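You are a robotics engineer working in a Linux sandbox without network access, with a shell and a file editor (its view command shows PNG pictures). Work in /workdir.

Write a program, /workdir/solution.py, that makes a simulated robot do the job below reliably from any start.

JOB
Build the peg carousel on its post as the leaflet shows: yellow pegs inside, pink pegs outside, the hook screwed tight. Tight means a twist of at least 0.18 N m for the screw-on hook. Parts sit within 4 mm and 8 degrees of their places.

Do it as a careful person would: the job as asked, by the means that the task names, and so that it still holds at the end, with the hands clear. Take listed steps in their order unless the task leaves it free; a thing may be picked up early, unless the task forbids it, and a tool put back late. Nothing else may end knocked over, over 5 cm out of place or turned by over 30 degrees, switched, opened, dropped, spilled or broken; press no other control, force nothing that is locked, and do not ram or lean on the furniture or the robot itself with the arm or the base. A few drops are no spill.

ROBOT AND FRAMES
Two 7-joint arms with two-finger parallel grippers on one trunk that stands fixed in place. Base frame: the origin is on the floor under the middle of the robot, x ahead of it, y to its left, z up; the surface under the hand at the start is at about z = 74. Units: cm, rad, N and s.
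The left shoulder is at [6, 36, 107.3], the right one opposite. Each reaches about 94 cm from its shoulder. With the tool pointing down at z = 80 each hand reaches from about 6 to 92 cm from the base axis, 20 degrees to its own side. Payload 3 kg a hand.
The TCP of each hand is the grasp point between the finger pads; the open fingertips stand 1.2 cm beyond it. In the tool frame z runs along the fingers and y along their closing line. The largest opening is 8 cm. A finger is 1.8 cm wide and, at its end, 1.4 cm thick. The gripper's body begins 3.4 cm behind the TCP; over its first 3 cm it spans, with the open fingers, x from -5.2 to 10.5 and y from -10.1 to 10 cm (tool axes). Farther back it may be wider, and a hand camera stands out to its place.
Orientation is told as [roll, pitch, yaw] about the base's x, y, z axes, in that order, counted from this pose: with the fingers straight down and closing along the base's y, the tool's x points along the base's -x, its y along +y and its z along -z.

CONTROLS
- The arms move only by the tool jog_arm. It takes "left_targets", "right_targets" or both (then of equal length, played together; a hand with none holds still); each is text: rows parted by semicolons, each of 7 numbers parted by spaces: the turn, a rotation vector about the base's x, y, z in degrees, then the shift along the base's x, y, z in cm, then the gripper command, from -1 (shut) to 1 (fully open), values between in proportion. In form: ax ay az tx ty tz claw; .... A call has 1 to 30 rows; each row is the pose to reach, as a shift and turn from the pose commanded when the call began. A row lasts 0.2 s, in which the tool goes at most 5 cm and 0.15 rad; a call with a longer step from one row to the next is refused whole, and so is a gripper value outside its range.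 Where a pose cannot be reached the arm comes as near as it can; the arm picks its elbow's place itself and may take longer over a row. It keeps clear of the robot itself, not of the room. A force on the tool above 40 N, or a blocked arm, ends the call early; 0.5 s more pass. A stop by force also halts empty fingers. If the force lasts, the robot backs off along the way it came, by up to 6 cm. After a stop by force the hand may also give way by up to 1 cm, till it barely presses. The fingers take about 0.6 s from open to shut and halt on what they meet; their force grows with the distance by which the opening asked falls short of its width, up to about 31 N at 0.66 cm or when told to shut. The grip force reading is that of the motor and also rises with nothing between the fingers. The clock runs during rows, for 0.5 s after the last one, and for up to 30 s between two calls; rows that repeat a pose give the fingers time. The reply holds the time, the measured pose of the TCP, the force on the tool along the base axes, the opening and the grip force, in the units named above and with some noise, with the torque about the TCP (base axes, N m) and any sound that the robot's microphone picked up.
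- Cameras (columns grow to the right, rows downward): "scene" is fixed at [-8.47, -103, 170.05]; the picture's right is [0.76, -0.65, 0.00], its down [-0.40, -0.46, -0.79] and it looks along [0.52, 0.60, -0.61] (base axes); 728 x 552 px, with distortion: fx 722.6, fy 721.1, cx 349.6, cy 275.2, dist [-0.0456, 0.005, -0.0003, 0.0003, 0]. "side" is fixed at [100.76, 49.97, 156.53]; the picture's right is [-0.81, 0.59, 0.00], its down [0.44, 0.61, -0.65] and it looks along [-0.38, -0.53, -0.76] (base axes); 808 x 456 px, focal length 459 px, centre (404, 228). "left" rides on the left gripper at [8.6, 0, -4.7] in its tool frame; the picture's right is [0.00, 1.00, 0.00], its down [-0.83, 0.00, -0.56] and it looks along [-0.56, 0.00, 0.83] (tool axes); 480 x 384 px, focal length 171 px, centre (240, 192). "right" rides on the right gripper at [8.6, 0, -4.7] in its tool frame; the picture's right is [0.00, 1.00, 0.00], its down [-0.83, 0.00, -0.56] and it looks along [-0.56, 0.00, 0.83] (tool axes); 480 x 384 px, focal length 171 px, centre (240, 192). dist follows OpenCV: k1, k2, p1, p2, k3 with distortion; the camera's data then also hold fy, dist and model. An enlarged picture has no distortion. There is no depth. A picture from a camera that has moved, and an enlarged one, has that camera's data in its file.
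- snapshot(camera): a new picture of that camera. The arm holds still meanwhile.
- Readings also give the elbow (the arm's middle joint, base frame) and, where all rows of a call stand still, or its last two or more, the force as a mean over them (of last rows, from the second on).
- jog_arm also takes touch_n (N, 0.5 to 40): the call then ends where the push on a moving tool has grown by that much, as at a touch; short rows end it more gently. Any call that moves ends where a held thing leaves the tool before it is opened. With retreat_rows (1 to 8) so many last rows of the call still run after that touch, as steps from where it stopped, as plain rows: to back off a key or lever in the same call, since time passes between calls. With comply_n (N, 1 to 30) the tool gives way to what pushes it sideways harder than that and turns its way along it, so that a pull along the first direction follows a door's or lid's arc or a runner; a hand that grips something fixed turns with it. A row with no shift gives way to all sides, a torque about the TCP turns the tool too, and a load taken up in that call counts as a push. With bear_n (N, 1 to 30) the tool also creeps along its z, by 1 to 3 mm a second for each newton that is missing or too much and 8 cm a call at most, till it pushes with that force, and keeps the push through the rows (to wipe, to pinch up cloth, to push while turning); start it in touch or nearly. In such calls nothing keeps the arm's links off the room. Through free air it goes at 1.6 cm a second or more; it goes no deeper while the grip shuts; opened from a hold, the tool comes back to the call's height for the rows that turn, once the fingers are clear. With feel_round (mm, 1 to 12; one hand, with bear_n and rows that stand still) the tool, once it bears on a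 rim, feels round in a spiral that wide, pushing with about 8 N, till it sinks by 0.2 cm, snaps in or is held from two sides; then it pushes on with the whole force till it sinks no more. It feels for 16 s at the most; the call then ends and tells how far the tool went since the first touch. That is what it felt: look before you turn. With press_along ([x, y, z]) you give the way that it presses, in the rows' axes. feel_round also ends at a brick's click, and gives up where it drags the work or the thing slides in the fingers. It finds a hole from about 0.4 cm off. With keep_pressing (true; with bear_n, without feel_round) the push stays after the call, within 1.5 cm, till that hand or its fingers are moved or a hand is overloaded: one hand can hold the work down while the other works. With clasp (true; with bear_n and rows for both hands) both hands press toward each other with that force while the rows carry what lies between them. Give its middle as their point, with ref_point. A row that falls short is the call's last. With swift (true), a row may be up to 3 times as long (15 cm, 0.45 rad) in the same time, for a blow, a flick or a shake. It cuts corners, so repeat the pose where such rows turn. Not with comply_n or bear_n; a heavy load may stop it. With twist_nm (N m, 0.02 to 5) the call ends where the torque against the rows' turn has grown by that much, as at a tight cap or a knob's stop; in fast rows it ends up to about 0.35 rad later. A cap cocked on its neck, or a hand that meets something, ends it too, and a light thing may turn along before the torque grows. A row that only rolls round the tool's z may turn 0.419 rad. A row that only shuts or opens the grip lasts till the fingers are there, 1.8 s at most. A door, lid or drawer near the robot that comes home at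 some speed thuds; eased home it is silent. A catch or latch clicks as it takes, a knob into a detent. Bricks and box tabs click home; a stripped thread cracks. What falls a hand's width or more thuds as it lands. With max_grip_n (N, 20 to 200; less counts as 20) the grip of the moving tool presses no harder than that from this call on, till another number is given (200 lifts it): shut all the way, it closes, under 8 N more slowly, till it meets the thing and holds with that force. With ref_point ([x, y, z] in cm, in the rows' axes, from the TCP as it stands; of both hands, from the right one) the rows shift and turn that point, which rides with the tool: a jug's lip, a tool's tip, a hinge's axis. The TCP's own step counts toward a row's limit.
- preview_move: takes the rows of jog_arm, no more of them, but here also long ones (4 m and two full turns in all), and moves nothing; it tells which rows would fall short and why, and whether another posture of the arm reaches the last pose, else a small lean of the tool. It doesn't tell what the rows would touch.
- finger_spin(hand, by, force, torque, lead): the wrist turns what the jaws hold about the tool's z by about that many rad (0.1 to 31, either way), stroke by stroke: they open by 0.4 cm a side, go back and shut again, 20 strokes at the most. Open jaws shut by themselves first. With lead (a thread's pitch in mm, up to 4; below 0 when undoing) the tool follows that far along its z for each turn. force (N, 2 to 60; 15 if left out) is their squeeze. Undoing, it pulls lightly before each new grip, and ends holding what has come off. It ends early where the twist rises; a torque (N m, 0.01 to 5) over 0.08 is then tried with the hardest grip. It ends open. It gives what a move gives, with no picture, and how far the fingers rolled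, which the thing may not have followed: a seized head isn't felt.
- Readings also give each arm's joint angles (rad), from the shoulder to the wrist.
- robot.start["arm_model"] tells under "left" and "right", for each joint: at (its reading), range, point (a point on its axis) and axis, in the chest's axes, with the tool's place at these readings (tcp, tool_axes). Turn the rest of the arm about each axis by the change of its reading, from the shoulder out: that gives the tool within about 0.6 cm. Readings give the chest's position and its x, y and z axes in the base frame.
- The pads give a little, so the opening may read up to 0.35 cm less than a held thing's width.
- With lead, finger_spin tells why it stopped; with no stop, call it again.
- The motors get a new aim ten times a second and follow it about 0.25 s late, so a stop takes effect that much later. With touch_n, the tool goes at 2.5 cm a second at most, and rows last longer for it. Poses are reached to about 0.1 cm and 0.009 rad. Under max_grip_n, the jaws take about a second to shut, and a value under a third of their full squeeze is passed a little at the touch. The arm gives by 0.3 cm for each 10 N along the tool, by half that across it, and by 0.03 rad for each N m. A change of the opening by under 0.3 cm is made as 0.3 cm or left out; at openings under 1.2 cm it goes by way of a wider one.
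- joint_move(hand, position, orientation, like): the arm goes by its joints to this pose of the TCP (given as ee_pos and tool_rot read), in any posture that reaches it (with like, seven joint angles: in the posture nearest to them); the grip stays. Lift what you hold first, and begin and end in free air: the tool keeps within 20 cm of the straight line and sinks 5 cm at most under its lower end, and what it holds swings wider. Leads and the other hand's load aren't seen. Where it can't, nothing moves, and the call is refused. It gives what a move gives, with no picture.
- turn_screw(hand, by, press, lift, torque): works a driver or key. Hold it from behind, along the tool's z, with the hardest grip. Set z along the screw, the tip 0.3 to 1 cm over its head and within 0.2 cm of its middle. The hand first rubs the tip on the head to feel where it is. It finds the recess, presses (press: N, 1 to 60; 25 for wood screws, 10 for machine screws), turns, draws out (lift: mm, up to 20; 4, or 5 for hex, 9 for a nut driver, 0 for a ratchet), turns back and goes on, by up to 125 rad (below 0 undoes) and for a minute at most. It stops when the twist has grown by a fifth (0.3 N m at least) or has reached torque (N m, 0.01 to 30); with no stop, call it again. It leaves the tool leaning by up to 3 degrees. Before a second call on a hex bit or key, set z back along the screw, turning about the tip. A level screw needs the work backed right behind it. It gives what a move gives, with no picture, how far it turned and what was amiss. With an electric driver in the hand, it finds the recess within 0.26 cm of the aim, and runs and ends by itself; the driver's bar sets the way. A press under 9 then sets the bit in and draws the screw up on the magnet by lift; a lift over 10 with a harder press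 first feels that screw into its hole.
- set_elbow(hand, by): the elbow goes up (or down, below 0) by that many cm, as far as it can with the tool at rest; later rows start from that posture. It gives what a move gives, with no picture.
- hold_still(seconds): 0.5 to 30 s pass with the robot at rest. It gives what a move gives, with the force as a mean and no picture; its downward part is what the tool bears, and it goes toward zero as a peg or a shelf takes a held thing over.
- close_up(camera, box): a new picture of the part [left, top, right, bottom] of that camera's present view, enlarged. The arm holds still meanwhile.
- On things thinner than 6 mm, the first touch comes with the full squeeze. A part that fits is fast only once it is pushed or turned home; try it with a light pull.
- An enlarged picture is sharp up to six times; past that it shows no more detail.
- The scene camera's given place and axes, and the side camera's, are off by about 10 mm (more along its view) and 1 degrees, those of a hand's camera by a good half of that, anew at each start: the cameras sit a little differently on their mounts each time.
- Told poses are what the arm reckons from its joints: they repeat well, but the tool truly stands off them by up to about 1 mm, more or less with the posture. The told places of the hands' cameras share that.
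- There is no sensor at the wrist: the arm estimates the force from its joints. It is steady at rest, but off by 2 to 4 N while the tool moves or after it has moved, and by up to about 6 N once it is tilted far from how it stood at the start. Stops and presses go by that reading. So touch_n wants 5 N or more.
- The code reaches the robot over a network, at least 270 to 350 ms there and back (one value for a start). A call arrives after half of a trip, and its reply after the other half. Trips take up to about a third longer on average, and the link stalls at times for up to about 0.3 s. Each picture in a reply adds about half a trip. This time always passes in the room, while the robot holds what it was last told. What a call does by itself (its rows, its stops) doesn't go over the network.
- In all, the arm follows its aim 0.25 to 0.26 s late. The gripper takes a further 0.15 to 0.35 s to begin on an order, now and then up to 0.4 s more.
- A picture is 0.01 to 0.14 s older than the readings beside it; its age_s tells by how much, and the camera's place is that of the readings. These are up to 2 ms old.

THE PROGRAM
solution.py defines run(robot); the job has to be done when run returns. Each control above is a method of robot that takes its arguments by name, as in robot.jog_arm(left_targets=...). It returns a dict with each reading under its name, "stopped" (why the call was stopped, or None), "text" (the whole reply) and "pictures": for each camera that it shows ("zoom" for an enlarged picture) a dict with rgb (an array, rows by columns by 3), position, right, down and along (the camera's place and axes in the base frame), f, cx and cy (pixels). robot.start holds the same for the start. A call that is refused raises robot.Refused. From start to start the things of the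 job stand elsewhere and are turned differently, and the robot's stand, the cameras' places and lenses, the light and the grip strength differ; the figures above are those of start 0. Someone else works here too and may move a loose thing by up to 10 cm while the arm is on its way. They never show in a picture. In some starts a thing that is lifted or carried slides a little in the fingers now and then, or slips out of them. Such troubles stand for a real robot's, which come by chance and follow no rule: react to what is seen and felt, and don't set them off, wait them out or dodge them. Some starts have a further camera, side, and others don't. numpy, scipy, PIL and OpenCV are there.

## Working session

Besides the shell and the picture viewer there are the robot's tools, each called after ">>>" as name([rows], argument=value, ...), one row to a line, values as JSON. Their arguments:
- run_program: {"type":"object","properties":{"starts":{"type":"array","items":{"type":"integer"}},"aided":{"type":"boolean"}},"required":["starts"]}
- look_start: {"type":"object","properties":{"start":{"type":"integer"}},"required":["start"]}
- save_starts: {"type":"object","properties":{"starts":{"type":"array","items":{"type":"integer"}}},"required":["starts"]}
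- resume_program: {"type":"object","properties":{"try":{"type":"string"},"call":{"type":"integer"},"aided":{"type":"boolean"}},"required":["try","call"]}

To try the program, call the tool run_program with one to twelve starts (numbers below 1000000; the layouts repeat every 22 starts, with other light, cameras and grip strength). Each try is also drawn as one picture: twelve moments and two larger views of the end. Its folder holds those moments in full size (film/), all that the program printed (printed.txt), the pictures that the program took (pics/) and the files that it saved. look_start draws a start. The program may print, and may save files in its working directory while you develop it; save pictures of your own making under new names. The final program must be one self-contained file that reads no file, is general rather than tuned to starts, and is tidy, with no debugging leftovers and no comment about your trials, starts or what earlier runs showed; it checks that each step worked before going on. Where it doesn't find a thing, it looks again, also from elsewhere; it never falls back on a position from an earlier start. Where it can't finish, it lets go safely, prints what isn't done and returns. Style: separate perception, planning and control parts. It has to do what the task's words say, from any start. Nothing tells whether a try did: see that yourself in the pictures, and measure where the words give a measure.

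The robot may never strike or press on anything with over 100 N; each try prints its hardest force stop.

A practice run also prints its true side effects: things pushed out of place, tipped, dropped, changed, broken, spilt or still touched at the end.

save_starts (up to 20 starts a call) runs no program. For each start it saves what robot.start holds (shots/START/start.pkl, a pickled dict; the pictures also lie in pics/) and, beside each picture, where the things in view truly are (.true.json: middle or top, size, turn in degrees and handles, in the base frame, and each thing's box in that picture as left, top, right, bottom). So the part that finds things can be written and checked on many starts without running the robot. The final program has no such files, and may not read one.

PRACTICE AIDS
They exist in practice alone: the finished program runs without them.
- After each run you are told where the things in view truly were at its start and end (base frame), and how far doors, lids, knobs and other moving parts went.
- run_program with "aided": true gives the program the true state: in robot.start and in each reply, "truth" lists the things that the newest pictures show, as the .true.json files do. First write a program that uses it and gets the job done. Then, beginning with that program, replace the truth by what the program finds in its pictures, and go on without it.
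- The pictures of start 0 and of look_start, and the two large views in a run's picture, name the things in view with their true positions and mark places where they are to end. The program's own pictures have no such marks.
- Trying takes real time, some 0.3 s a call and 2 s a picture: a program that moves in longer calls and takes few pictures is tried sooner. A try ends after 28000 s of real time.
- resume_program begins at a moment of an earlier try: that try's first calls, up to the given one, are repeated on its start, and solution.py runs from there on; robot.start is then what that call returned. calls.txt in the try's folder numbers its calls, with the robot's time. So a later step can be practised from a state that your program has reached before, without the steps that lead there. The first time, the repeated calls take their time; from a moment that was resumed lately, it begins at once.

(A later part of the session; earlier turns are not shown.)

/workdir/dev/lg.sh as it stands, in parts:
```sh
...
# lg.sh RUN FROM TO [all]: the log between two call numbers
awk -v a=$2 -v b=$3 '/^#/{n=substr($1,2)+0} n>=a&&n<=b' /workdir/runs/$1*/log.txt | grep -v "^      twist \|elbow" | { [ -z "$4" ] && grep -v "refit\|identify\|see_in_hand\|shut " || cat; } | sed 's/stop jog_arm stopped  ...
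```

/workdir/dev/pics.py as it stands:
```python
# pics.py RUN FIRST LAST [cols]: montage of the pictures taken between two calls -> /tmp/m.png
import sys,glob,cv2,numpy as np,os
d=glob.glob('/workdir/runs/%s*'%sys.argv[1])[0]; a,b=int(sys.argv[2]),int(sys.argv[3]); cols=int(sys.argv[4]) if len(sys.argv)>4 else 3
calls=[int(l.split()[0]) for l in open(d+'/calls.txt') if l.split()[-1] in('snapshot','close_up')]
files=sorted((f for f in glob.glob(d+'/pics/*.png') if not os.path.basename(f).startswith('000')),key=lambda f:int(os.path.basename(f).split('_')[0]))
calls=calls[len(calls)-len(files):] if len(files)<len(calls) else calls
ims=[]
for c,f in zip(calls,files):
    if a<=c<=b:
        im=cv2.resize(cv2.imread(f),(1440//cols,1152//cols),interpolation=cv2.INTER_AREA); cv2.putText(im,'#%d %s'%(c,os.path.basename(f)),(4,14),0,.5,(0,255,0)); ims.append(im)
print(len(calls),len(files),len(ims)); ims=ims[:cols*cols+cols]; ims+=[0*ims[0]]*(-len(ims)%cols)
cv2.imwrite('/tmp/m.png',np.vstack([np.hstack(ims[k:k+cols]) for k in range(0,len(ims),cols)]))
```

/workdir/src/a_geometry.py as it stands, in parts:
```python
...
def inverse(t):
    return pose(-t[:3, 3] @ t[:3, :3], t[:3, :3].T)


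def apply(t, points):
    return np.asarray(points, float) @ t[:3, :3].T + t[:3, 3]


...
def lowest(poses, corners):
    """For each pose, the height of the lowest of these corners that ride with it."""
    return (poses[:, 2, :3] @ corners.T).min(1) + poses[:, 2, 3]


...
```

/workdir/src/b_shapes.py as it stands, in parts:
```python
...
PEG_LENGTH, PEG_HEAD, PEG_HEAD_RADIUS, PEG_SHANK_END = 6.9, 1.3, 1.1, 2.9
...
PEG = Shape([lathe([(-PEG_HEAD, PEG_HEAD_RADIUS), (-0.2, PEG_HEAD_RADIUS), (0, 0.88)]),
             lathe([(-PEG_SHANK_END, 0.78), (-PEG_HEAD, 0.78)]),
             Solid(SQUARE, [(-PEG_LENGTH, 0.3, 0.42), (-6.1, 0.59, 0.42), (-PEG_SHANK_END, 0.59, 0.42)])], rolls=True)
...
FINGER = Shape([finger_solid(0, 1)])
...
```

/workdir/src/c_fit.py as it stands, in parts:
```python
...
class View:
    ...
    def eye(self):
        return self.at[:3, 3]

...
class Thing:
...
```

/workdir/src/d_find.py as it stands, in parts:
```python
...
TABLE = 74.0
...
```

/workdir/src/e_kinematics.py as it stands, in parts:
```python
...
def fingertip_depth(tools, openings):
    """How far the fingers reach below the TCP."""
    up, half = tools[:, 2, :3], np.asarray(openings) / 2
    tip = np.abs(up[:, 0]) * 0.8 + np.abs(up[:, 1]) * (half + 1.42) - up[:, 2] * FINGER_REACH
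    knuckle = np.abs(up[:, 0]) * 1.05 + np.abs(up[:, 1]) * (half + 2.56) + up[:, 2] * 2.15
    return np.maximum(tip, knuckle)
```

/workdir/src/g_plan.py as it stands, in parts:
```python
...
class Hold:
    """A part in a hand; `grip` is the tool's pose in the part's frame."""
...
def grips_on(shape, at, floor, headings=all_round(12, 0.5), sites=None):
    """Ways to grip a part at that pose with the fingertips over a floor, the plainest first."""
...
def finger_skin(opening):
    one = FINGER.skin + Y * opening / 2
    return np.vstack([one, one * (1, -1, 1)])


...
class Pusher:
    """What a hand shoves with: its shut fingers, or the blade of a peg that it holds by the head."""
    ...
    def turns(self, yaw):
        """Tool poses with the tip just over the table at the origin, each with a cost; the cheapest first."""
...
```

```bash
cd /workdir; python dev/pics.py 041_start130 858 981 4; grep -E "^ *(87[2-8]|94[3-8]) " runs/041_start130/calls.txt; grep -n "def pushes" -A62 src/g_plan.py
```

```text
287 287 24
872 1802.3 s joint_move
873 1804.3 s jog_arm
874 1805.7 s jog_arm
875 1808.0 s jog_arm
876 1810.0 s jog_arm
877 1811.8 s jog_arm
878 1814.0 s jog_arm
943 1948.2 s jog_arm
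944 1950.2 s jog_arm
945 1951.2 s jog_arm
946 1953.5 s jog_arm
947 1955.2 s jog_arm
948 1956.6 s jog_arm
821:    def pushes(self, pusher, part, start, stroke, cost):
822-        """The plainest turns in which a hand can set the pusher down at a place and take it along a stroke."""
823-        def free_among(index):
824-            for thinning, ahead in itertools.product((16, 4), (0, 1)):
825-                if len(index):
826-                    index = index[body_clearance(along(tools[index], stroke, [ahead]), room.rough[::thinning]) > 0.5]
827-            for ahead, up in (*itertools.product((0, 1), (0, 0.15, 0.4, 1)), (0.5, 0), (0.25, 0), (0.75, 0)):
828-                for free in (lambda at: (fixed if ahead else room).for_load(at, pusher.points, True) > 0.2,
829-                             lambda at: room.for_body(at) > 0.5,
830-                             lambda at: finger_clearance(at, pusher.opening, fixed.fine) > 0.2):
831-                    if len(index):
832-                        index = index[free(along(tools[index], ahead * stroke + up * ways[index], [1]))]
833-            return index
834-
835-        hand = pusher.hand
836-        room, fixed = self.room(hand), self.room(hand, *self.scene.loose_parts())
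837-        tools, costs = self.remembered(pusher, lambda: pusher.turns(yaw_of(self.scene.the("rack").at)))
838-        tools = along(tools, start, [1])
839-        ways = np.where(tools[:, 2, 2:3] < -0.7, LIFT, -12 * tools[:, :3, 2])
840-        index = np.flatnonzero(self.within_reach(hand, tools) & self.within_reach(hand, along(tools, stroke, [1])))
841-        batches = map(free_among, np.split(index, [100, 300, 700]))
842-        index = np.fromiter(itertools.islice(itertools.chain.from_iterable(batches), 60), int)
843-        ends = [self.strain(hand, along(tools[index], stroke, [ahead]), ways[index], room) for ahead in (0, 1)]
844-        return [Push(hand, part, tools[k], stroke, ways[k], cost + costs[k] + strain)
845-                for k, strain in zip(index, np.maximum(*ends)) if strain < 3]
846-
847-    def head_hold(self, hand, peg):
848-        grip = grips_on(PEG, np.eye(4), -PEG_HEAD, [np.pi / 2])[0]
849-        return Hold(hand, peg, grip.site, grip.tool)
850-
851-    def peg_pusher(self, hand, peg):
852-        return Pusher(hand, self.head_hold(hand, peg))
853-
854-    def push_with(self, hold, choosy):
855-        """A shove for a stuck part with the held peg; if choosy, none that the other hand would do much better."""
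856-        for part in self.stuck_parts():
857-            push = self.push([part], [Pusher(hold.hand, hold)])
858-            rival = push and choosy and self.push([part], [self.peg_pusher(OTHER[hold.hand], hold.part)])
859-            if push and not (rival and rival.cost < push.cost - 1):
860-                return push
861-        return None
862-
863-    def head_takeovers(self, hold):
864-        """Holds in which the other hand can take a peg out of this one to shove with it."""
865-        return beside(hold, all_spins([(0.0, self.head_hold(OTHER[hold.hand], hold.part))], 24))
866-
867-    def borrowing(self, parts, pegs):
868-        """A pick of one of the pegs with which, perhaps after a handover, a hand can shove one of the parts."""
869-        def onward(hold):
870-            hand = hold.hand if hold.endways else OTHER[hold.hand]
871-            push = self.remembered(("shove", hand), lambda: self.push(parts, [self.peg_pusher(hand, hold.part)]))
872-            options = push and ([(-1.0, hold)] if hold.endways else self.head_takeovers(hold))
873-            return push.cost + options[0][0] + 1 if options else np.inf
874-
875-        return self.best_pick([peg for peg in pegs if peg not in parts], onward, (0, 1))
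876-
877-    def unhanging(self, parts, pegs):
878-        """A pick of the nearest of the hanging pegs, if without these one of the parts could be gripped or shoved."""
879-        bare = self.among([thing for thing in self.things if thing not in pegs])
880-        for part in parts if pegs else ():
881-            if bare.best_pick([part]) or bare.push([part], [self.peg_pusher(hand, pegs[0]) for hand in HANDS]):
882-                return self.best_pick([min(pegs, key=lambda peg: np.linalg.norm(peg.middle - part.middle))])
883-        return None
```

View /tmp/m.png

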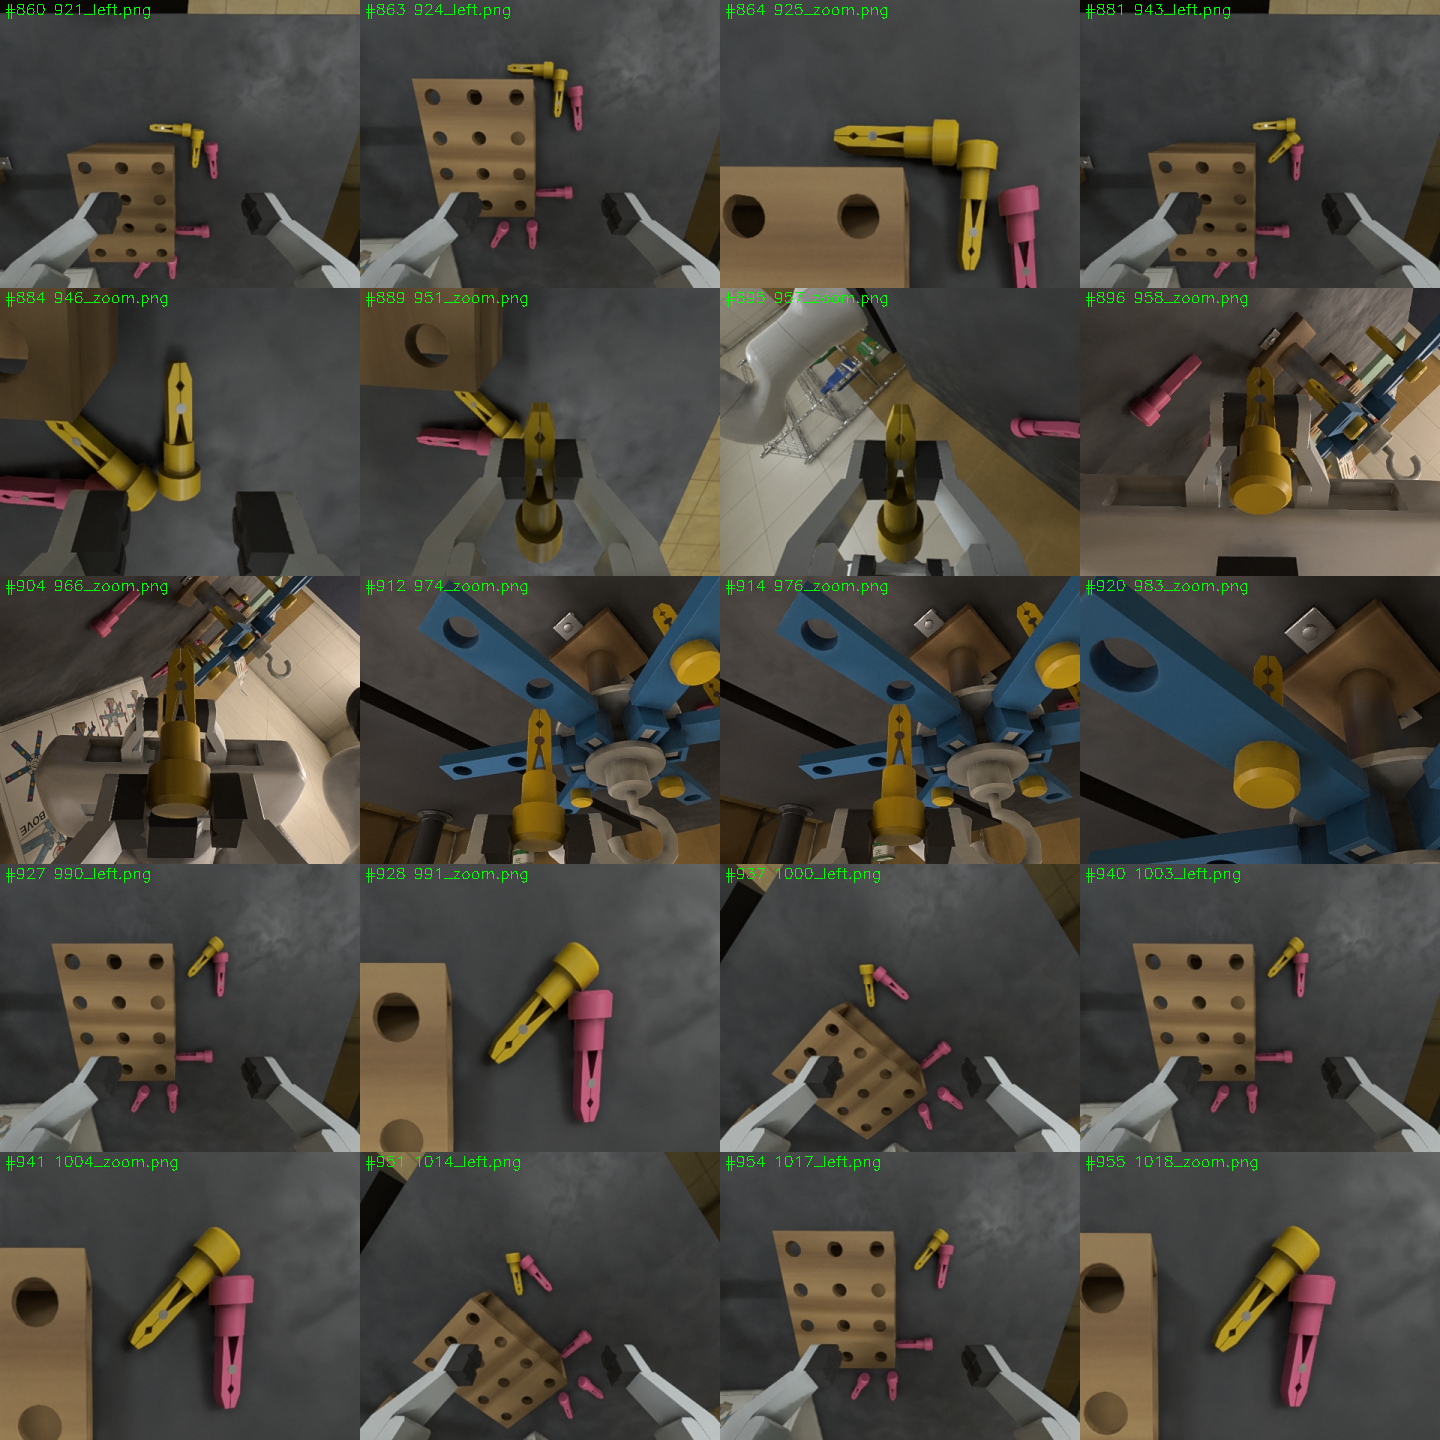

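```bash
cd /workdir; sed -n 1,175p src/g_plan.py; sed -n 770,822p src/g_plan.py
```

```text
# ======================================================================================================================
# Planning, part 3: how each part gets from where it lies to its place
# ======================================================================================================================

@dataclass(eq=False)
class Site:
    """A place to grip a part. The jaws close along a given line of the part, or else along any line across its z.
    The fingertips go no more than `sink` below it. Where it `aligns`, jaws that come askew turn the part straight."""
    point: tuple
    width: float
    cost: float
    closing: np.ndarray = None
    sink: float = 0.6
    aligns: bool = False


HOOK_TOP = HOOK_RING_MIDDLE + HOOK_RING_RADIUS
SITES = {
    PEG: [Site((0, 0, -2.75), 1.56, 0.0), Site((0, 0, -3.1), 1.56, 0.15, aligns=True), Site((0, 0, -0.6), 2.2, 0.1),
          Site((0, 0, -4.3), 1.1, 0.35, aligns=True), Site((0, 0, -PEG_LENGTH / 2), PEG_LENGTH, 0.8, Z)],
    ARM: [*(Site((x, 0, 0.6), ARM_WIDTH, cost, Y, aligns=x < 9)
            for x, cost in ((4, 0.0), (5.5, 0.1), (7.5, 0.3), (9.5, 0.5), (11.4, 0.8))),
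          *(Site((x, 0, 0.6), ARM_THICKNESS, 0.2, Z, 1.2) for x in (3.2, 8, 11.4)),
          Site((-0.3, 0, 1.9), 1.86, 0.5, Y, 1.2), Site((0, 0, 2.1), 2.05, 0.7, X)],
    HUB: [Site((0, 0, 6.6), 1.6, 0.0, sink=0.55), Site((0, 0, 1.1), 3.7, 0.2, sink=1.5)],
    HOOK: [Site((0, 0, 1.9), 3.0, 0.0, sink=1.5), Site((0, 0, HOOK_TOP - 0.25), 2 * HOOK_WIRE, 0.2, Y, 1.5),
           Site((0, 0, 0.25), 5.8, 0.5, sink=1.5), Site((0, 0, 3.5), 2 * HOOK_WIRE, 0.5, Y, 1.5)],
}
GRADES, AWKWARD, HIDDEN, SAFE_MARGIN = (-1, 0.3, 0.7, 1.3, 9), 2.3, 0.35, 13.0
FINISHED_CAROUSEL = Shape([lathe([(7.0, 16.5), (14.5, 16.5)], 16)], spacing=0.8)
HOVER, LET_GO, STAND_OFF, LIFT, MOUNTING_PUSH = 1.5, 1.4, 6.0, Z * 7, 12.0
STROKE, SCREW_OPENING, STRADDLE_OPENING, TIGHT = np.pi, 6.5, 5.5, 0.31


@dataclass
class Grip:
    """A tool pose at a part, which takes up `span` between the open jaws, and lies at `rest` once they are shut."""
    site: Site
    tool: np.ndarray
    rest: np.ndarray
    span: float
    cost: float


@dataclass
class Hold:
    """A part in a hand; `grip` is the tool's pose in the part's frame."""
    hand: str
    part: Thing
    site: Site
    grip: np.ndarray
    unsure: bool = False

    @property
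    def load(self):
        """Points on the part, in the tool's frame."""
        return apply(inverse(self.grip), self.part.shape.rough_skin)

    @property
    def endways(self):
        """Whether the part's z runs along the fingers."""
        return self.grip[2, 2] < -0.95


@dataclass
class Pick:
    """A tool pose at a part on the table, with the jaws' opening and the shift by which the hand comes and goes."""
    hold: Hold
    tool: np.ndarray
    opening: float
    way: np.ndarray
    cost: float

    @property
    def hover(self):
        return shifted(self.tool, self.way)


@dataclass
class Push:
    """A shove for a part: from a tool pose by `stroke`; the hand comes and goes along `way`."""
    hand: str
    part: Thing
    tool: np.ndarray
    stroke: np.ndarray
    way: np.ndarray
    cost: float


@dataclass
class Seat:
    """A free place on a carrier, in its frame, and the tool's pose once the part is in it."""
    carrier: Thing
    place: np.ndarray
    tool: np.ndarray
    cost: float


def closing_lines(site, at, headings):
    """The lines along which the jaws may close on a site of a part at that pose, each with a cost."""
    axis = at[:3, 2]
    if site.closing is not None:
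        line = at[:3, :3] @ site.closing
        return [(unit(line * (1, 1, abs(line[2]) > 0.25)), 0.0)] if abs(line[2]) < 0.6 else []
    if abs(axis[2]) > 0.95:
        return [(at[:3, :3] @ heading(angle), 0.0) for angle in headings]
    return [(rot(axis * roll) @ unit(np.cross(axis, Z)), 2 * abs(roll)) for roll in (0, -0.17, 0.17)]


def grips_on(shape, at, floor, headings=all_round(12, 0.5), sites=None):
    """Ways to grip a part at that pose with the fingertips over a floor, the plainest first."""
    grips = []
    for site in sites or SITES[shape]:
        point = apply(at, site.point)
        lowest_tip = max(floor + 0.15, point[2] - site.sink)
        for (line, cost), side in itertools.product(closing_lines(site, at, headings), (1, -1)):
            y = side * line
            for pitch in np.radians(range(-60, 61, 15)):
                z = rot(y * pitch) @ unit(y * y[2] - Z)
                tool = pose(point, np.column_stack([np.cross(y, z), y, z]))
                rise = max(0, lowest_tip + fingertip_depth(tool[None], site.width + 1.2)[0] - point[2])
                if FINGER_REACH * np.cos(pitch) + 0.8 * abs(np.sin(pitch)) - rise > 0.25:
                    grips.append(Grip(site, shifted(tool, Z * rise), at, site.width,
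                                      site.cost + cost + 0.3 * abs(pitch) + 0.8 * pitch ** 2))
    if grips:
        tools, widths = np.array([grip.tool for grip in grips]), [grip.span for grip in grips]
        grips = itertools.compress(grips, finger_clearance(tools, widths, apply(at, shape.skin)) > -0.25)
    return sorted(grips, key=lambda grip: grip.cost)


def skewed_grips(part):
    """Grips on a part that lies flat, with the jaws askew to it."""
    grips, skin = [], part.skin()
    flat = skin[:, 2].max() < TABLE + (2.5 if part.shape is PEG else ARM_SOCKET_TOP + 0.3)
    for site, skew in itertools.product(SITES[part.shape], (-0.75, -0.5, -0.25, 0.25, 0.5, 0.75)):
        if flat and site.aligns:
            rest = twisted(part.at, np.r_[0, 0, 0, Z * skew], apply(part.at, site.point))
            for grip in grips_on(part.shape, rest, TABLE, sites=[site]):
                x, y, z = np.abs(apply(inverse(grip.tool), skin)).T
                grip.span, grip.cost = 2 * y[(x < 1.2) & (z < 3.4)].max(), grip.cost + GRADES[3] + abs(skew)
                grips += [grip] * int(grip.span < MAX_OPENING - 0.8 and abs(grip.tool[2, 1]) < 0.1)
    return grips


def along(tools, ways, shares):
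    """Each tool pose at these shares of its way, as one list."""
    out = np.repeat(tools, len(shares), axis=0)
    out[:, :3, 3] += (np.broadcast_to(ways, (len(tools), 3))[:, None] * np.reshape(shares, (-1, 1))).reshape(-1, 3)
    return out


def least(values, count):
    """The least of each run of values, where they make up `count` equal runs."""
    return values.reshape(count, -1).min(1)


def finger_skin(opening):
    one = FINGER.skin + Y * opening / 2
    return np.vstack([one, one * (1, -1, 1)])


def beside(hold, others):
    """Those of the (cost, hold) options in which a second hand can come to the part and the first hand leave it."""
    if not others or hold.site.width + LET_GO > MAX_OPENING:
        return []
    tools = np.array([inverse(hold.grip) @ other.grip for _, other in others])
    widths = np.array([other.site.width for _, other in others])
    giver = np.vstack([GRIPPER_BODY.rough_skin, finger_skin(hold.site.width), finger_skin(hold.site.width + LET_GO)])
    body, tips = np.full((2, len(tools)), np.inf)
    for share, coming in itertools.product((0, 0.15, 0.3, 0.6, 1), (False, True)):
        good = np.flatnonzero((body > 0.9) & (tips > 0.25))
        if len(good):
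            passing = along(tools[good], STAND_OFF * (-tools[good, :3, 2] if coming else Z), [share])
        low = part.skin()[part.skin()[:, 2] < TABLE + 2.4] - part.middle
        for angle, offset in itertools.product(all_round(16), np.arange(-3, 3.1, 0.3)):
            ahead = heading(yaw_of(self.scene.the("rack").at) + angle)
            off_line = np.abs(low @ np.cross(Z, ahead) - offset)
            if (off_line < 0.3).any():
                back = (low[off_line < radius + 0.35] @ ahead).min() - radius - 0.55
                start = (part.middle + back * ahead + offset * np.cross(Z, ahead)) * (1, 1, 0)
                if self.room("left").fine_tree.query(start + Z * (TABLE + 0.8))[0] > 0.6 * radius + 0.3:
                    yield start, ahead, (low[off_line < 0.65 * radius] @ ahead).min() - 0.7 * radius - back

    def shoves(self, part, radius):
        """Shoves that would take the part farther into the open, each as a cost, a start and a stroke; the best first.
        Each is judged with the pusher on its line and a little to either side."""
        lines, loose = list(self.lines_at(part, radius)), self.scene.loose_parts()
        if not lines:
            return []
        starts, aheads, run_ups = (np.array(column) for column in zip(*lines))
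        slide = Slide(part, [thing for thing in near(part, self.things, 22) if thing not in loose])
        beside_line = np.vstack([starts + offset * np.cross(Z, aheads) for offset in (0, -0.25, 0.25)])
        tracks = slide.tracks(beside_line @ (1, 1j, 0), np.tile(aheads @ (1, 1j, 0), 3), radius, 19 + run_ups.max())
        now, options = self.exposure(part.middle[None])[0], {}
        for length in (3, 5, 8, 13, 19):
            steps = np.tile((length + run_ups) // slide.STEP, 3).astype(int)
            ends, wedged, room = (each[steps, np.arange(len(steps))] for each in tracks)
            ends = part.middle + np.outer((ends - slide.middle).real, X) + np.outer((ends - slide.middle).imag, Y)
            outcomes = (self.exposure(ends) + 0.4 * wedged).reshape(3, -1)
            costs = (outcomes.mean(0) + outcomes.max(0)) / 2
            inside = self.scene.table.margin(part.middle + length * aheads) > 9
            for k in np.flatnonzero((outcomes.min(0) < now + 0.2) & (room[:len(lines)] > 0.7 * radius + 0.3) & inside):
                swept = part.middle + np.arange(length + 2)[:, None] * aheads[k]
                shoved = sum(other.distance(swept).min() < 2 for other in near(part, loose, length))
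                cost = costs[k] + 0.02 * length + 0.4 * shoved + 0.15 * run_ups[k]
                stroke = (length + run_ups[k]) * aheads[k]
                options.setdefault((length, *aheads[k]), []).append((cost, starts[k], stroke))
        best = (option for alike in options.values() for option in sorted(alike, key=lambda option: option[0])[:2])
        return sorted(best, key=lambda option: option[0])

    def push(self, parts, pushers):
        """A way to shove one of the parts, which can't be gripped, out into the open."""
        for part in parts:
            best = None
            radius = pushers[0].radius
            for cost, start, stroke in self.remembered((part, radius), lambda: self.shoves(part, radius))[:60]:
                if best and best.cost < cost + 0.7:
                    break
                pushes = [push for pusher in pushers for push in self.pushes(pusher, part, start, stroke, cost)]
                best = min([*pushes, *[best] * bool(best)], key=lambda push: push.cost, default=None)
            if best:
                return best
        return None

    def pushes(self, pusher, part, start, stroke, cost):
        """The plainest turns in which a hand can set the pusher down at a place and take it along a stroke."""
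```

```bash
cd /workdir; sed -n 60,116p src/b_shapes.py; sed -n 1,75p src/f_room.py
```

```text
@dataclass
class Fitting:
    """How parts of one kind go on their carrier: the places there, how far they slide on, the height over its place
    from which a part finds its own way, the turns in which it fits, and the hand's most lean."""
    carrier: str
    places: list
    entry: float
    caught: float
    spins: np.ndarray
    lean: float


def peg_fitting(colour):
    place = pose((ARM_HOLES[colour], 0, ARM_THICKNESS + PEG_HEAD))
    return Fitting("arm", [place], PEG_LENGTH - PEG_HEAD, 0.9, all_round(24), 0.55)


FITTINGS = {
    "hub": Fitting("post", [pose(Z * POST_SHOULDER) @ turn(Z * np.pi / 6)], SPIGOT_LENGTH, 0.35, all_round(6), 0.85),
    "arm": Fitting("hub", [turn(Z * angle) @ pose((HUB_PIN_RADIUS, 0, HUB_DECK)) for angle in all_round(6)],
                   HUB_PIN_TOP - HUB_DECK, 1.7, np.zeros(1), 0.85),
    "hook": Fitting("hub", [pose(Z * HOOK_CAUGHT)], HUB_TOP - HOOK_CAUGHT, 0.35, all_round(24), 0.15),
    "yellow peg": peg_fitting("yellow"),
    "pink peg": peg_fitting("pink"),
}

# The gripper, in its tool frame.
FINGER_REACH, FINGER_HALF_WIDTH, MAX_OPENING = 1.2, 0.9, 8.0
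CAMERA_MOUNT = pose((8.6, 0, -4.7), frame((-0.56, 0, 0.83), Y))
PALM_SOLIDS = [Solid(SQUARE, [(-12.4, 3.2, 10.3), (-9.0, 3.2, 10.3), (-3.4, 1.9, 10.2)]),
               box((-5.25, -2.0), (-1.6, 1.6), (-8.1, -4.45)),
               lathe([(-25.0, 4.7), (-10.6, 4.7)], 10),
               box((-3.8, 3.8), (-9.7, 9.7), (-15.6, -11.0))]
CAMERA_SOLIDS = [box((-1.45, 1.45), (-1.45, 1.45), (-3.0, -0.3), CAMERA_MOUNT),
                 rod((3, 0, -9.3), (8.5, 0, -7.2), 0.7, 6)]


def finger_solid(opening, side):
    outline = np.array([(1, 0), (1, 1), (-1, 1), (-1, 0)])
    levels = [(-3.4, 1.08, 2.56), (-2.15, 1.05, 2.56), (FINGER_REACH, FINGER_HALF_WIDTH, 1.42)]
    return Solid(outline, levels, turn(Z * np.pi * (side < 0)) @ pose((0, opening / 2, 0)))


FINGER = Shape([finger_solid(0, 1)])
GRIPPER_BODY = Shape(PALM_SOLIDS + CAMERA_SOLIDS, spacing=0.7)


@lru_cache(None)
def _gripper_shape(opening, with_camera):
    fingers = [finger_solid(opening, side) for side in (1, -1)]
    return Shape(fingers + PALM_SOLIDS + (CAMERA_SOLIDS if with_camera else []), spacing=0.6)


def gripper_shape(opening, with_camera=True):
    return _gripper_shape(round(float(opening), 1), with_camera)


# ======================================================================================================================
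# Planning, part 2: the free room, routes through it, and places to look from
# ======================================================================================================================

PARKED = {"left": downward((20, 66, 112), 0.6), "right": downward((20, -66, 112), -0.6)}
STATIONS = [{"left": downward((55, 20, 112), 0, 0.25), "right": downward((55, -34, 112), 0, 0.25)},
            {"left": downward((50, 24, 114), -0.8, 0.3), "right": downward((50, -30, 114), 0.8, 0.3)},
            {"left": downward((64, 12, 113), 0.5, 0.3), "right": downward((64, -40, 113), -0.5, 0.3)}]


class Room:
    """What a hand has to keep clear of: the table, the wall behind it, some things, and points on the other arm."""

    def __init__(self, things, wall, arm):
        self.things, self.wall, self.arm = things, wall, arm

    @cached_property
    def fine(self):
        return np.vstack([self.arm, *(thing.skin() for thing in self.things)])

    @cached_property
    def rough(self):
        return np.vstack([self.arm, *(apply(thing.at, thing.shape.rough_skin) for thing in self.things)])

    @cached_property
    def tree(self):
        return cKDTree(self.rough)

    @cached_property
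    def fine_tree(self):
        return cKDTree(self.fine)

    def walls(self, tools, corners):
        """How near these corners, riding with each tool pose, come to the table or the wall."""
        ahead = (tools[:, 0, :3] @ corners.T).max(1) + tools[:, 0, 3]
        return np.minimum(lowest(tools, corners) - TABLE, self.wall - ahead)

    def for_body(self, tools, fine=True):
        points = self.fine if fine else self.rough
        return np.minimum(body_clearance(tools, points), self.walls(tools, GRIPPER_BODY.corners))

    def for_load(self, tools, load, fine=False):
        """The clearance of points that ride with the tool."""
        points = np.einsum("nij,mj->nmi", tools[:, :3, :3], load) + tools[:, None, :3, 3]
        free = (self.fine_tree if fine else self.tree).query(points, distance_upper_bound=1 if fine else 5)[0]
        return np.minimum(free.min(1), self.walls(tools, load))

    def for_arm(self, chain, postures):
        middles, radii = chain.balls(postures)
        free = np.minimum(self.tree.query(middles, distance_upper_bound=20)[0], self.wall - middles[..., 0])
        return (np.minimum(free, middles[..., 2] - TABLE) - radii).min(1)

    def for_travel(self, tools, opening, load):
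        parts = [self.for_body(tools, False), finger_clearance(tools, opening, self.rough),
                 tools[:, 2, 3] - fingertip_depth(tools, opening) - TABLE]
        return np.minimum.reduce(parts + ([] if load is None else [self.for_load(tools, load)]))


@dataclass
class Route:
    """Tool poses with their postures. Where it isn't `plain`, the arm can't be left to pick the postures itself."""
    path: np.ndarray
    postures: np.ndarray
    plain: bool


class Router:
    """Finds ways through a room for one hand, with its jaws at some opening and with the points of its load.
    They go across above a given height if they can."""

    def __init__(self, chain, room, opening, load, height):
        self.chain, self.room, self.opening, self.load, self.height = chain, room, opening, load, height
```

```bash
cd /workdir; grep -n "class Pusher" -A48 src/g_plan.py; grep -n "def fingertip_depth" -B1 -A10 src/*.py; grep -h "push left\|push right" runs/04[01]*/log.txt | awk '{print $0}' | grep -E "from \[[^]]* 7[456]\.[0-9 ]*\]" | wc -l; for r in runs/04[01]* runs/03[79]*; do grep -A4 -E "push (left|right).*from \[[^]]* 7[456]\.[0-9 ]*\]" $r/log.txt | grep -E "push |stop " | sed -e 's/jog_arm stopped in//; s/the force on the tool//; s/; the commanded[^(]*//' | cut -c1-170 | sed "s|^|${r#runs/} |"; done
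```

```text
189:class Pusher:
190-    """What a hand shoves with: its shut fingers, or the blade of a peg that it holds by the head."""
191-
192-    def __init__(self, hand, hold=None):
193-        self.hand, self.hold = hand, hold
194-        self.opening, self.radius = (hold.site.width, 0.6) if hold else (0.0, 1.45)
195-        self.points = apply(inverse(hold.grip), PEG.skin[::12]) if hold else finger_skin(0)[::4]
196-        self.tip = apply(inverse(hold.grip), Z * (0.6 - PEG_LENGTH)) if hold else Z * 0.7
197-
198-    def turns(self, yaw):
199-        """Tool poses with the tip just over the table at the origin, each with a cost; the cheapest first."""
200-        leans = [(lean, way) for lean in (0.1, 0.22) for way in all_round(8)]
201-        leans += [(lean, way) for lean in (0.4, 0.55, 0.7, 0.85, 1.0, 1.1) for way in all_round(24)]
202-        leans, ways = np.transpose([(0, 0), *leans])
203-        tools = np.array([turn(lean * heading(yaw + way)) @ downward((0, 0, 0), yaw + way + spin) @ pose(-self.tip)
204-                          for lean, way in zip(leans, ways) for spin in all_round(12)])
205-        tools[:, 2, 3] += TABLE + 0.25 - lowest(tools, self.points)
206-        free = lowest(tools, GRIPPER_BODY.corners) > TABLE + 0.5
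207-        return tools[free], 0.6 * leans.repeat(12)[free]
208-
209-
210-FINGER_PUSHERS = [Pusher(hand) for hand in HANDS]
211-
212-
213-def footprint(thing):
214-    """Points of a thing that a pusher may meet, seen from above, as complex numbers."""
215-    skin = thing.skin()
216-    return thinned(skin[skin[:, 2] < TABLE + 2.4] * (1, 1, 0), 0.2) @ (1, 1j, 0)
217-
218-
219-class Slide:
220-    """Foretells how a part slides and turns on the table, among fixed things, ahead of a round pusher.
221-    Places are complex numbers."""
222-    STEP, CELL, CELLS, FRICTION = 0.25, 0.2, 300, 0.3
223-
224-    def __init__(self, part, fixed):
225-        self.middle = (part.middle + part.skin().mean(0)) / 2 @ (1, 1j, 0)
226-        self.outline, self.gyration = footprint(part) - self.middle, 0.7 * part.shape.radius
227-        taken = np.zeros((self.CELLS, self.CELLS), bool)
228-        for thing in fixed:
229-            taken[self.cells(footprint(thing))] = True
230-        self.gaps = self.CELL * ndimage.gaussian_filter(ndimage.distance_transform_edt(~taken), 1)
231-        self.away = np.exp(1j * np.arctan2(*np.gradient(self.gaps)[::-1]))
232-
233-    def cells(self, places):
234-        offsets = (places - self.middle) / self.CELL
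235-        return tuple((each + self.CELLS / 2).round().astype(int).clip(0, self.CELLS - 1)
236-                     for each in (offsets.real, offsets.imag))
237-
src/e_kinematics.py-170-
src/e_kinematics.py:171:def fingertip_depth(tools, openings):
src/e_kinematics.py-172-    """How far the fingers reach below the TCP."""
src/e_kinematics.py-173-    up, half = tools[:, 2, :3], np.asarray(openings) / 2
src/e_kinematics.py-174-    tip = np.abs(up[:, 0]) * 0.8 + np.abs(up[:, 1]) * (half + 1.42) - up[:, 2] * FINGER_REACH
src/e_kinematics.py-175-    knuckle = np.abs(up[:, 0]) * 1.05 + np.abs(up[:, 1]) * (half + 2.56) + up[:, 2] * 2.15
src/e_kinematics.py-176-    return np.maximum(tip, knuckle)
7
041_start124 #1073 t2119 r1801 push left yellow peg [70.79 21.08 74.84] from [71.56 15.54 75.35] by [-0.03  8.98  0.  ] tilt13 cost0.88
041_start130 #844 t1748 r1548 push left yellow peg [36.15 46.29 74.83] from [35.09 52.06 75.79] by [-0.01 -3.98  0.  ] tilt23 cost2.31
041_start130 #860 t1781 r1566 push left yellow peg [36.3  46.45 74.84] from [35.84 40.96 75.35] by [ 0.02 13.98  0.  ] tilt13 cost2.07
041_start130       #876 stop  row 6 (left hand):  passed its limit at 40 N (the readings are from after the stop)([35.9, 43.1, 75.4], [-2.0, -3.0, -0.0])
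041_start130 #920 t1898 r1649 push left yellow peg [39.76 51.71 74.83] from [38.07 49.71 75.7 ] by [6.41 6.39 0.  ] tilt23 cost1.05
041_start130 #937 t1936 r1669 push left yellow peg [39.96 51.62 74.84] from [38.29 49.25 75.7 ] by [3.56 8.57 0.  ] tilt23 cost1.46
041_start130       #947 stop  row 5 (left hand):  passed its limit at 40 N (the readings are from after the stop)([38.8, 50.7, 75.8], [1.0, 1.0, -2.0])
041_start130 #951 t1961 r1690 push left yellow peg [40.64 52.46 74.84] from [44.51 48.73 75.35] by [-6.34  6.36  0.  ] tilt13 cost1.11
041_start130 #965 t1991 r1711 push left yellow peg [40.66 52.47 74.84] from [44.19 48.61 75.84] by [-3.43  8.31  0.  ] tilt32 cost1.53
041_start130       #975 stop  row 12 (left hand):  changed by as much as was asked([42.3, 53.2, 75.9], [0.0, 2.0, -1.0])
039_start128 #843 t1679 r1509 push left yellow peg [79.37 36.62 74.85] from [82.95 33.21 75.48] by [-6.91  6.88  0.  ] tilt13 cost1.15
```

```bash
cd /workdir; cat > /tmp/h2.py <<'EOF'
exec(open('/workdir/dev/pv.py').read())
p=Pusher('left'); tools,c=p.turns(0.0)
true=lowest(tools,finger_skin(0))-TABLE
print('fingers',np.percentile(true,[0,10,50,90,100]).round(2), np.percentile(tools[:,2,3]-fingertip_depth(tools,0)-TABLE,[0,10,50,90,100]).round(2))
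grip=grips_on(PEG,np.eye(4),-PEG_HEAD,[np.pi/2])[0]
peg=Thing('pink peg',PEG,np.eye(4),'pink')
h=Hold('left',peg,grip.site,grip.tool); p=Pusher('left',h); tools,c=p.turns(0.0)
true=lowest(tools,apply(inverse(h.grip),PEG.skin))-TABLE
print('peg',np.percentile(true,[0,10,50,90,100]).round(2), len(PEG.skin), len(PEG.corners), len(FINGER.corners),len(FINGER.skin))
true=lowest(tools,apply(inverse(h.grip),PEG.corners))-TABLE
print('peg',np.percentile(true,[0,10,50,90,100]).round(2))
EOF
python /tmp/h2.py
```

```text
fingers [-0.03 -0.02  0.02  0.04  0.08] [-0.03 -0.01  0.05  0.09  0.15]
peg [-0.25 -0.12  0.11  0.25  0.25] 476 132 12 520
peg [-0.25 -0.12  0.11  0.25  0.25]
```

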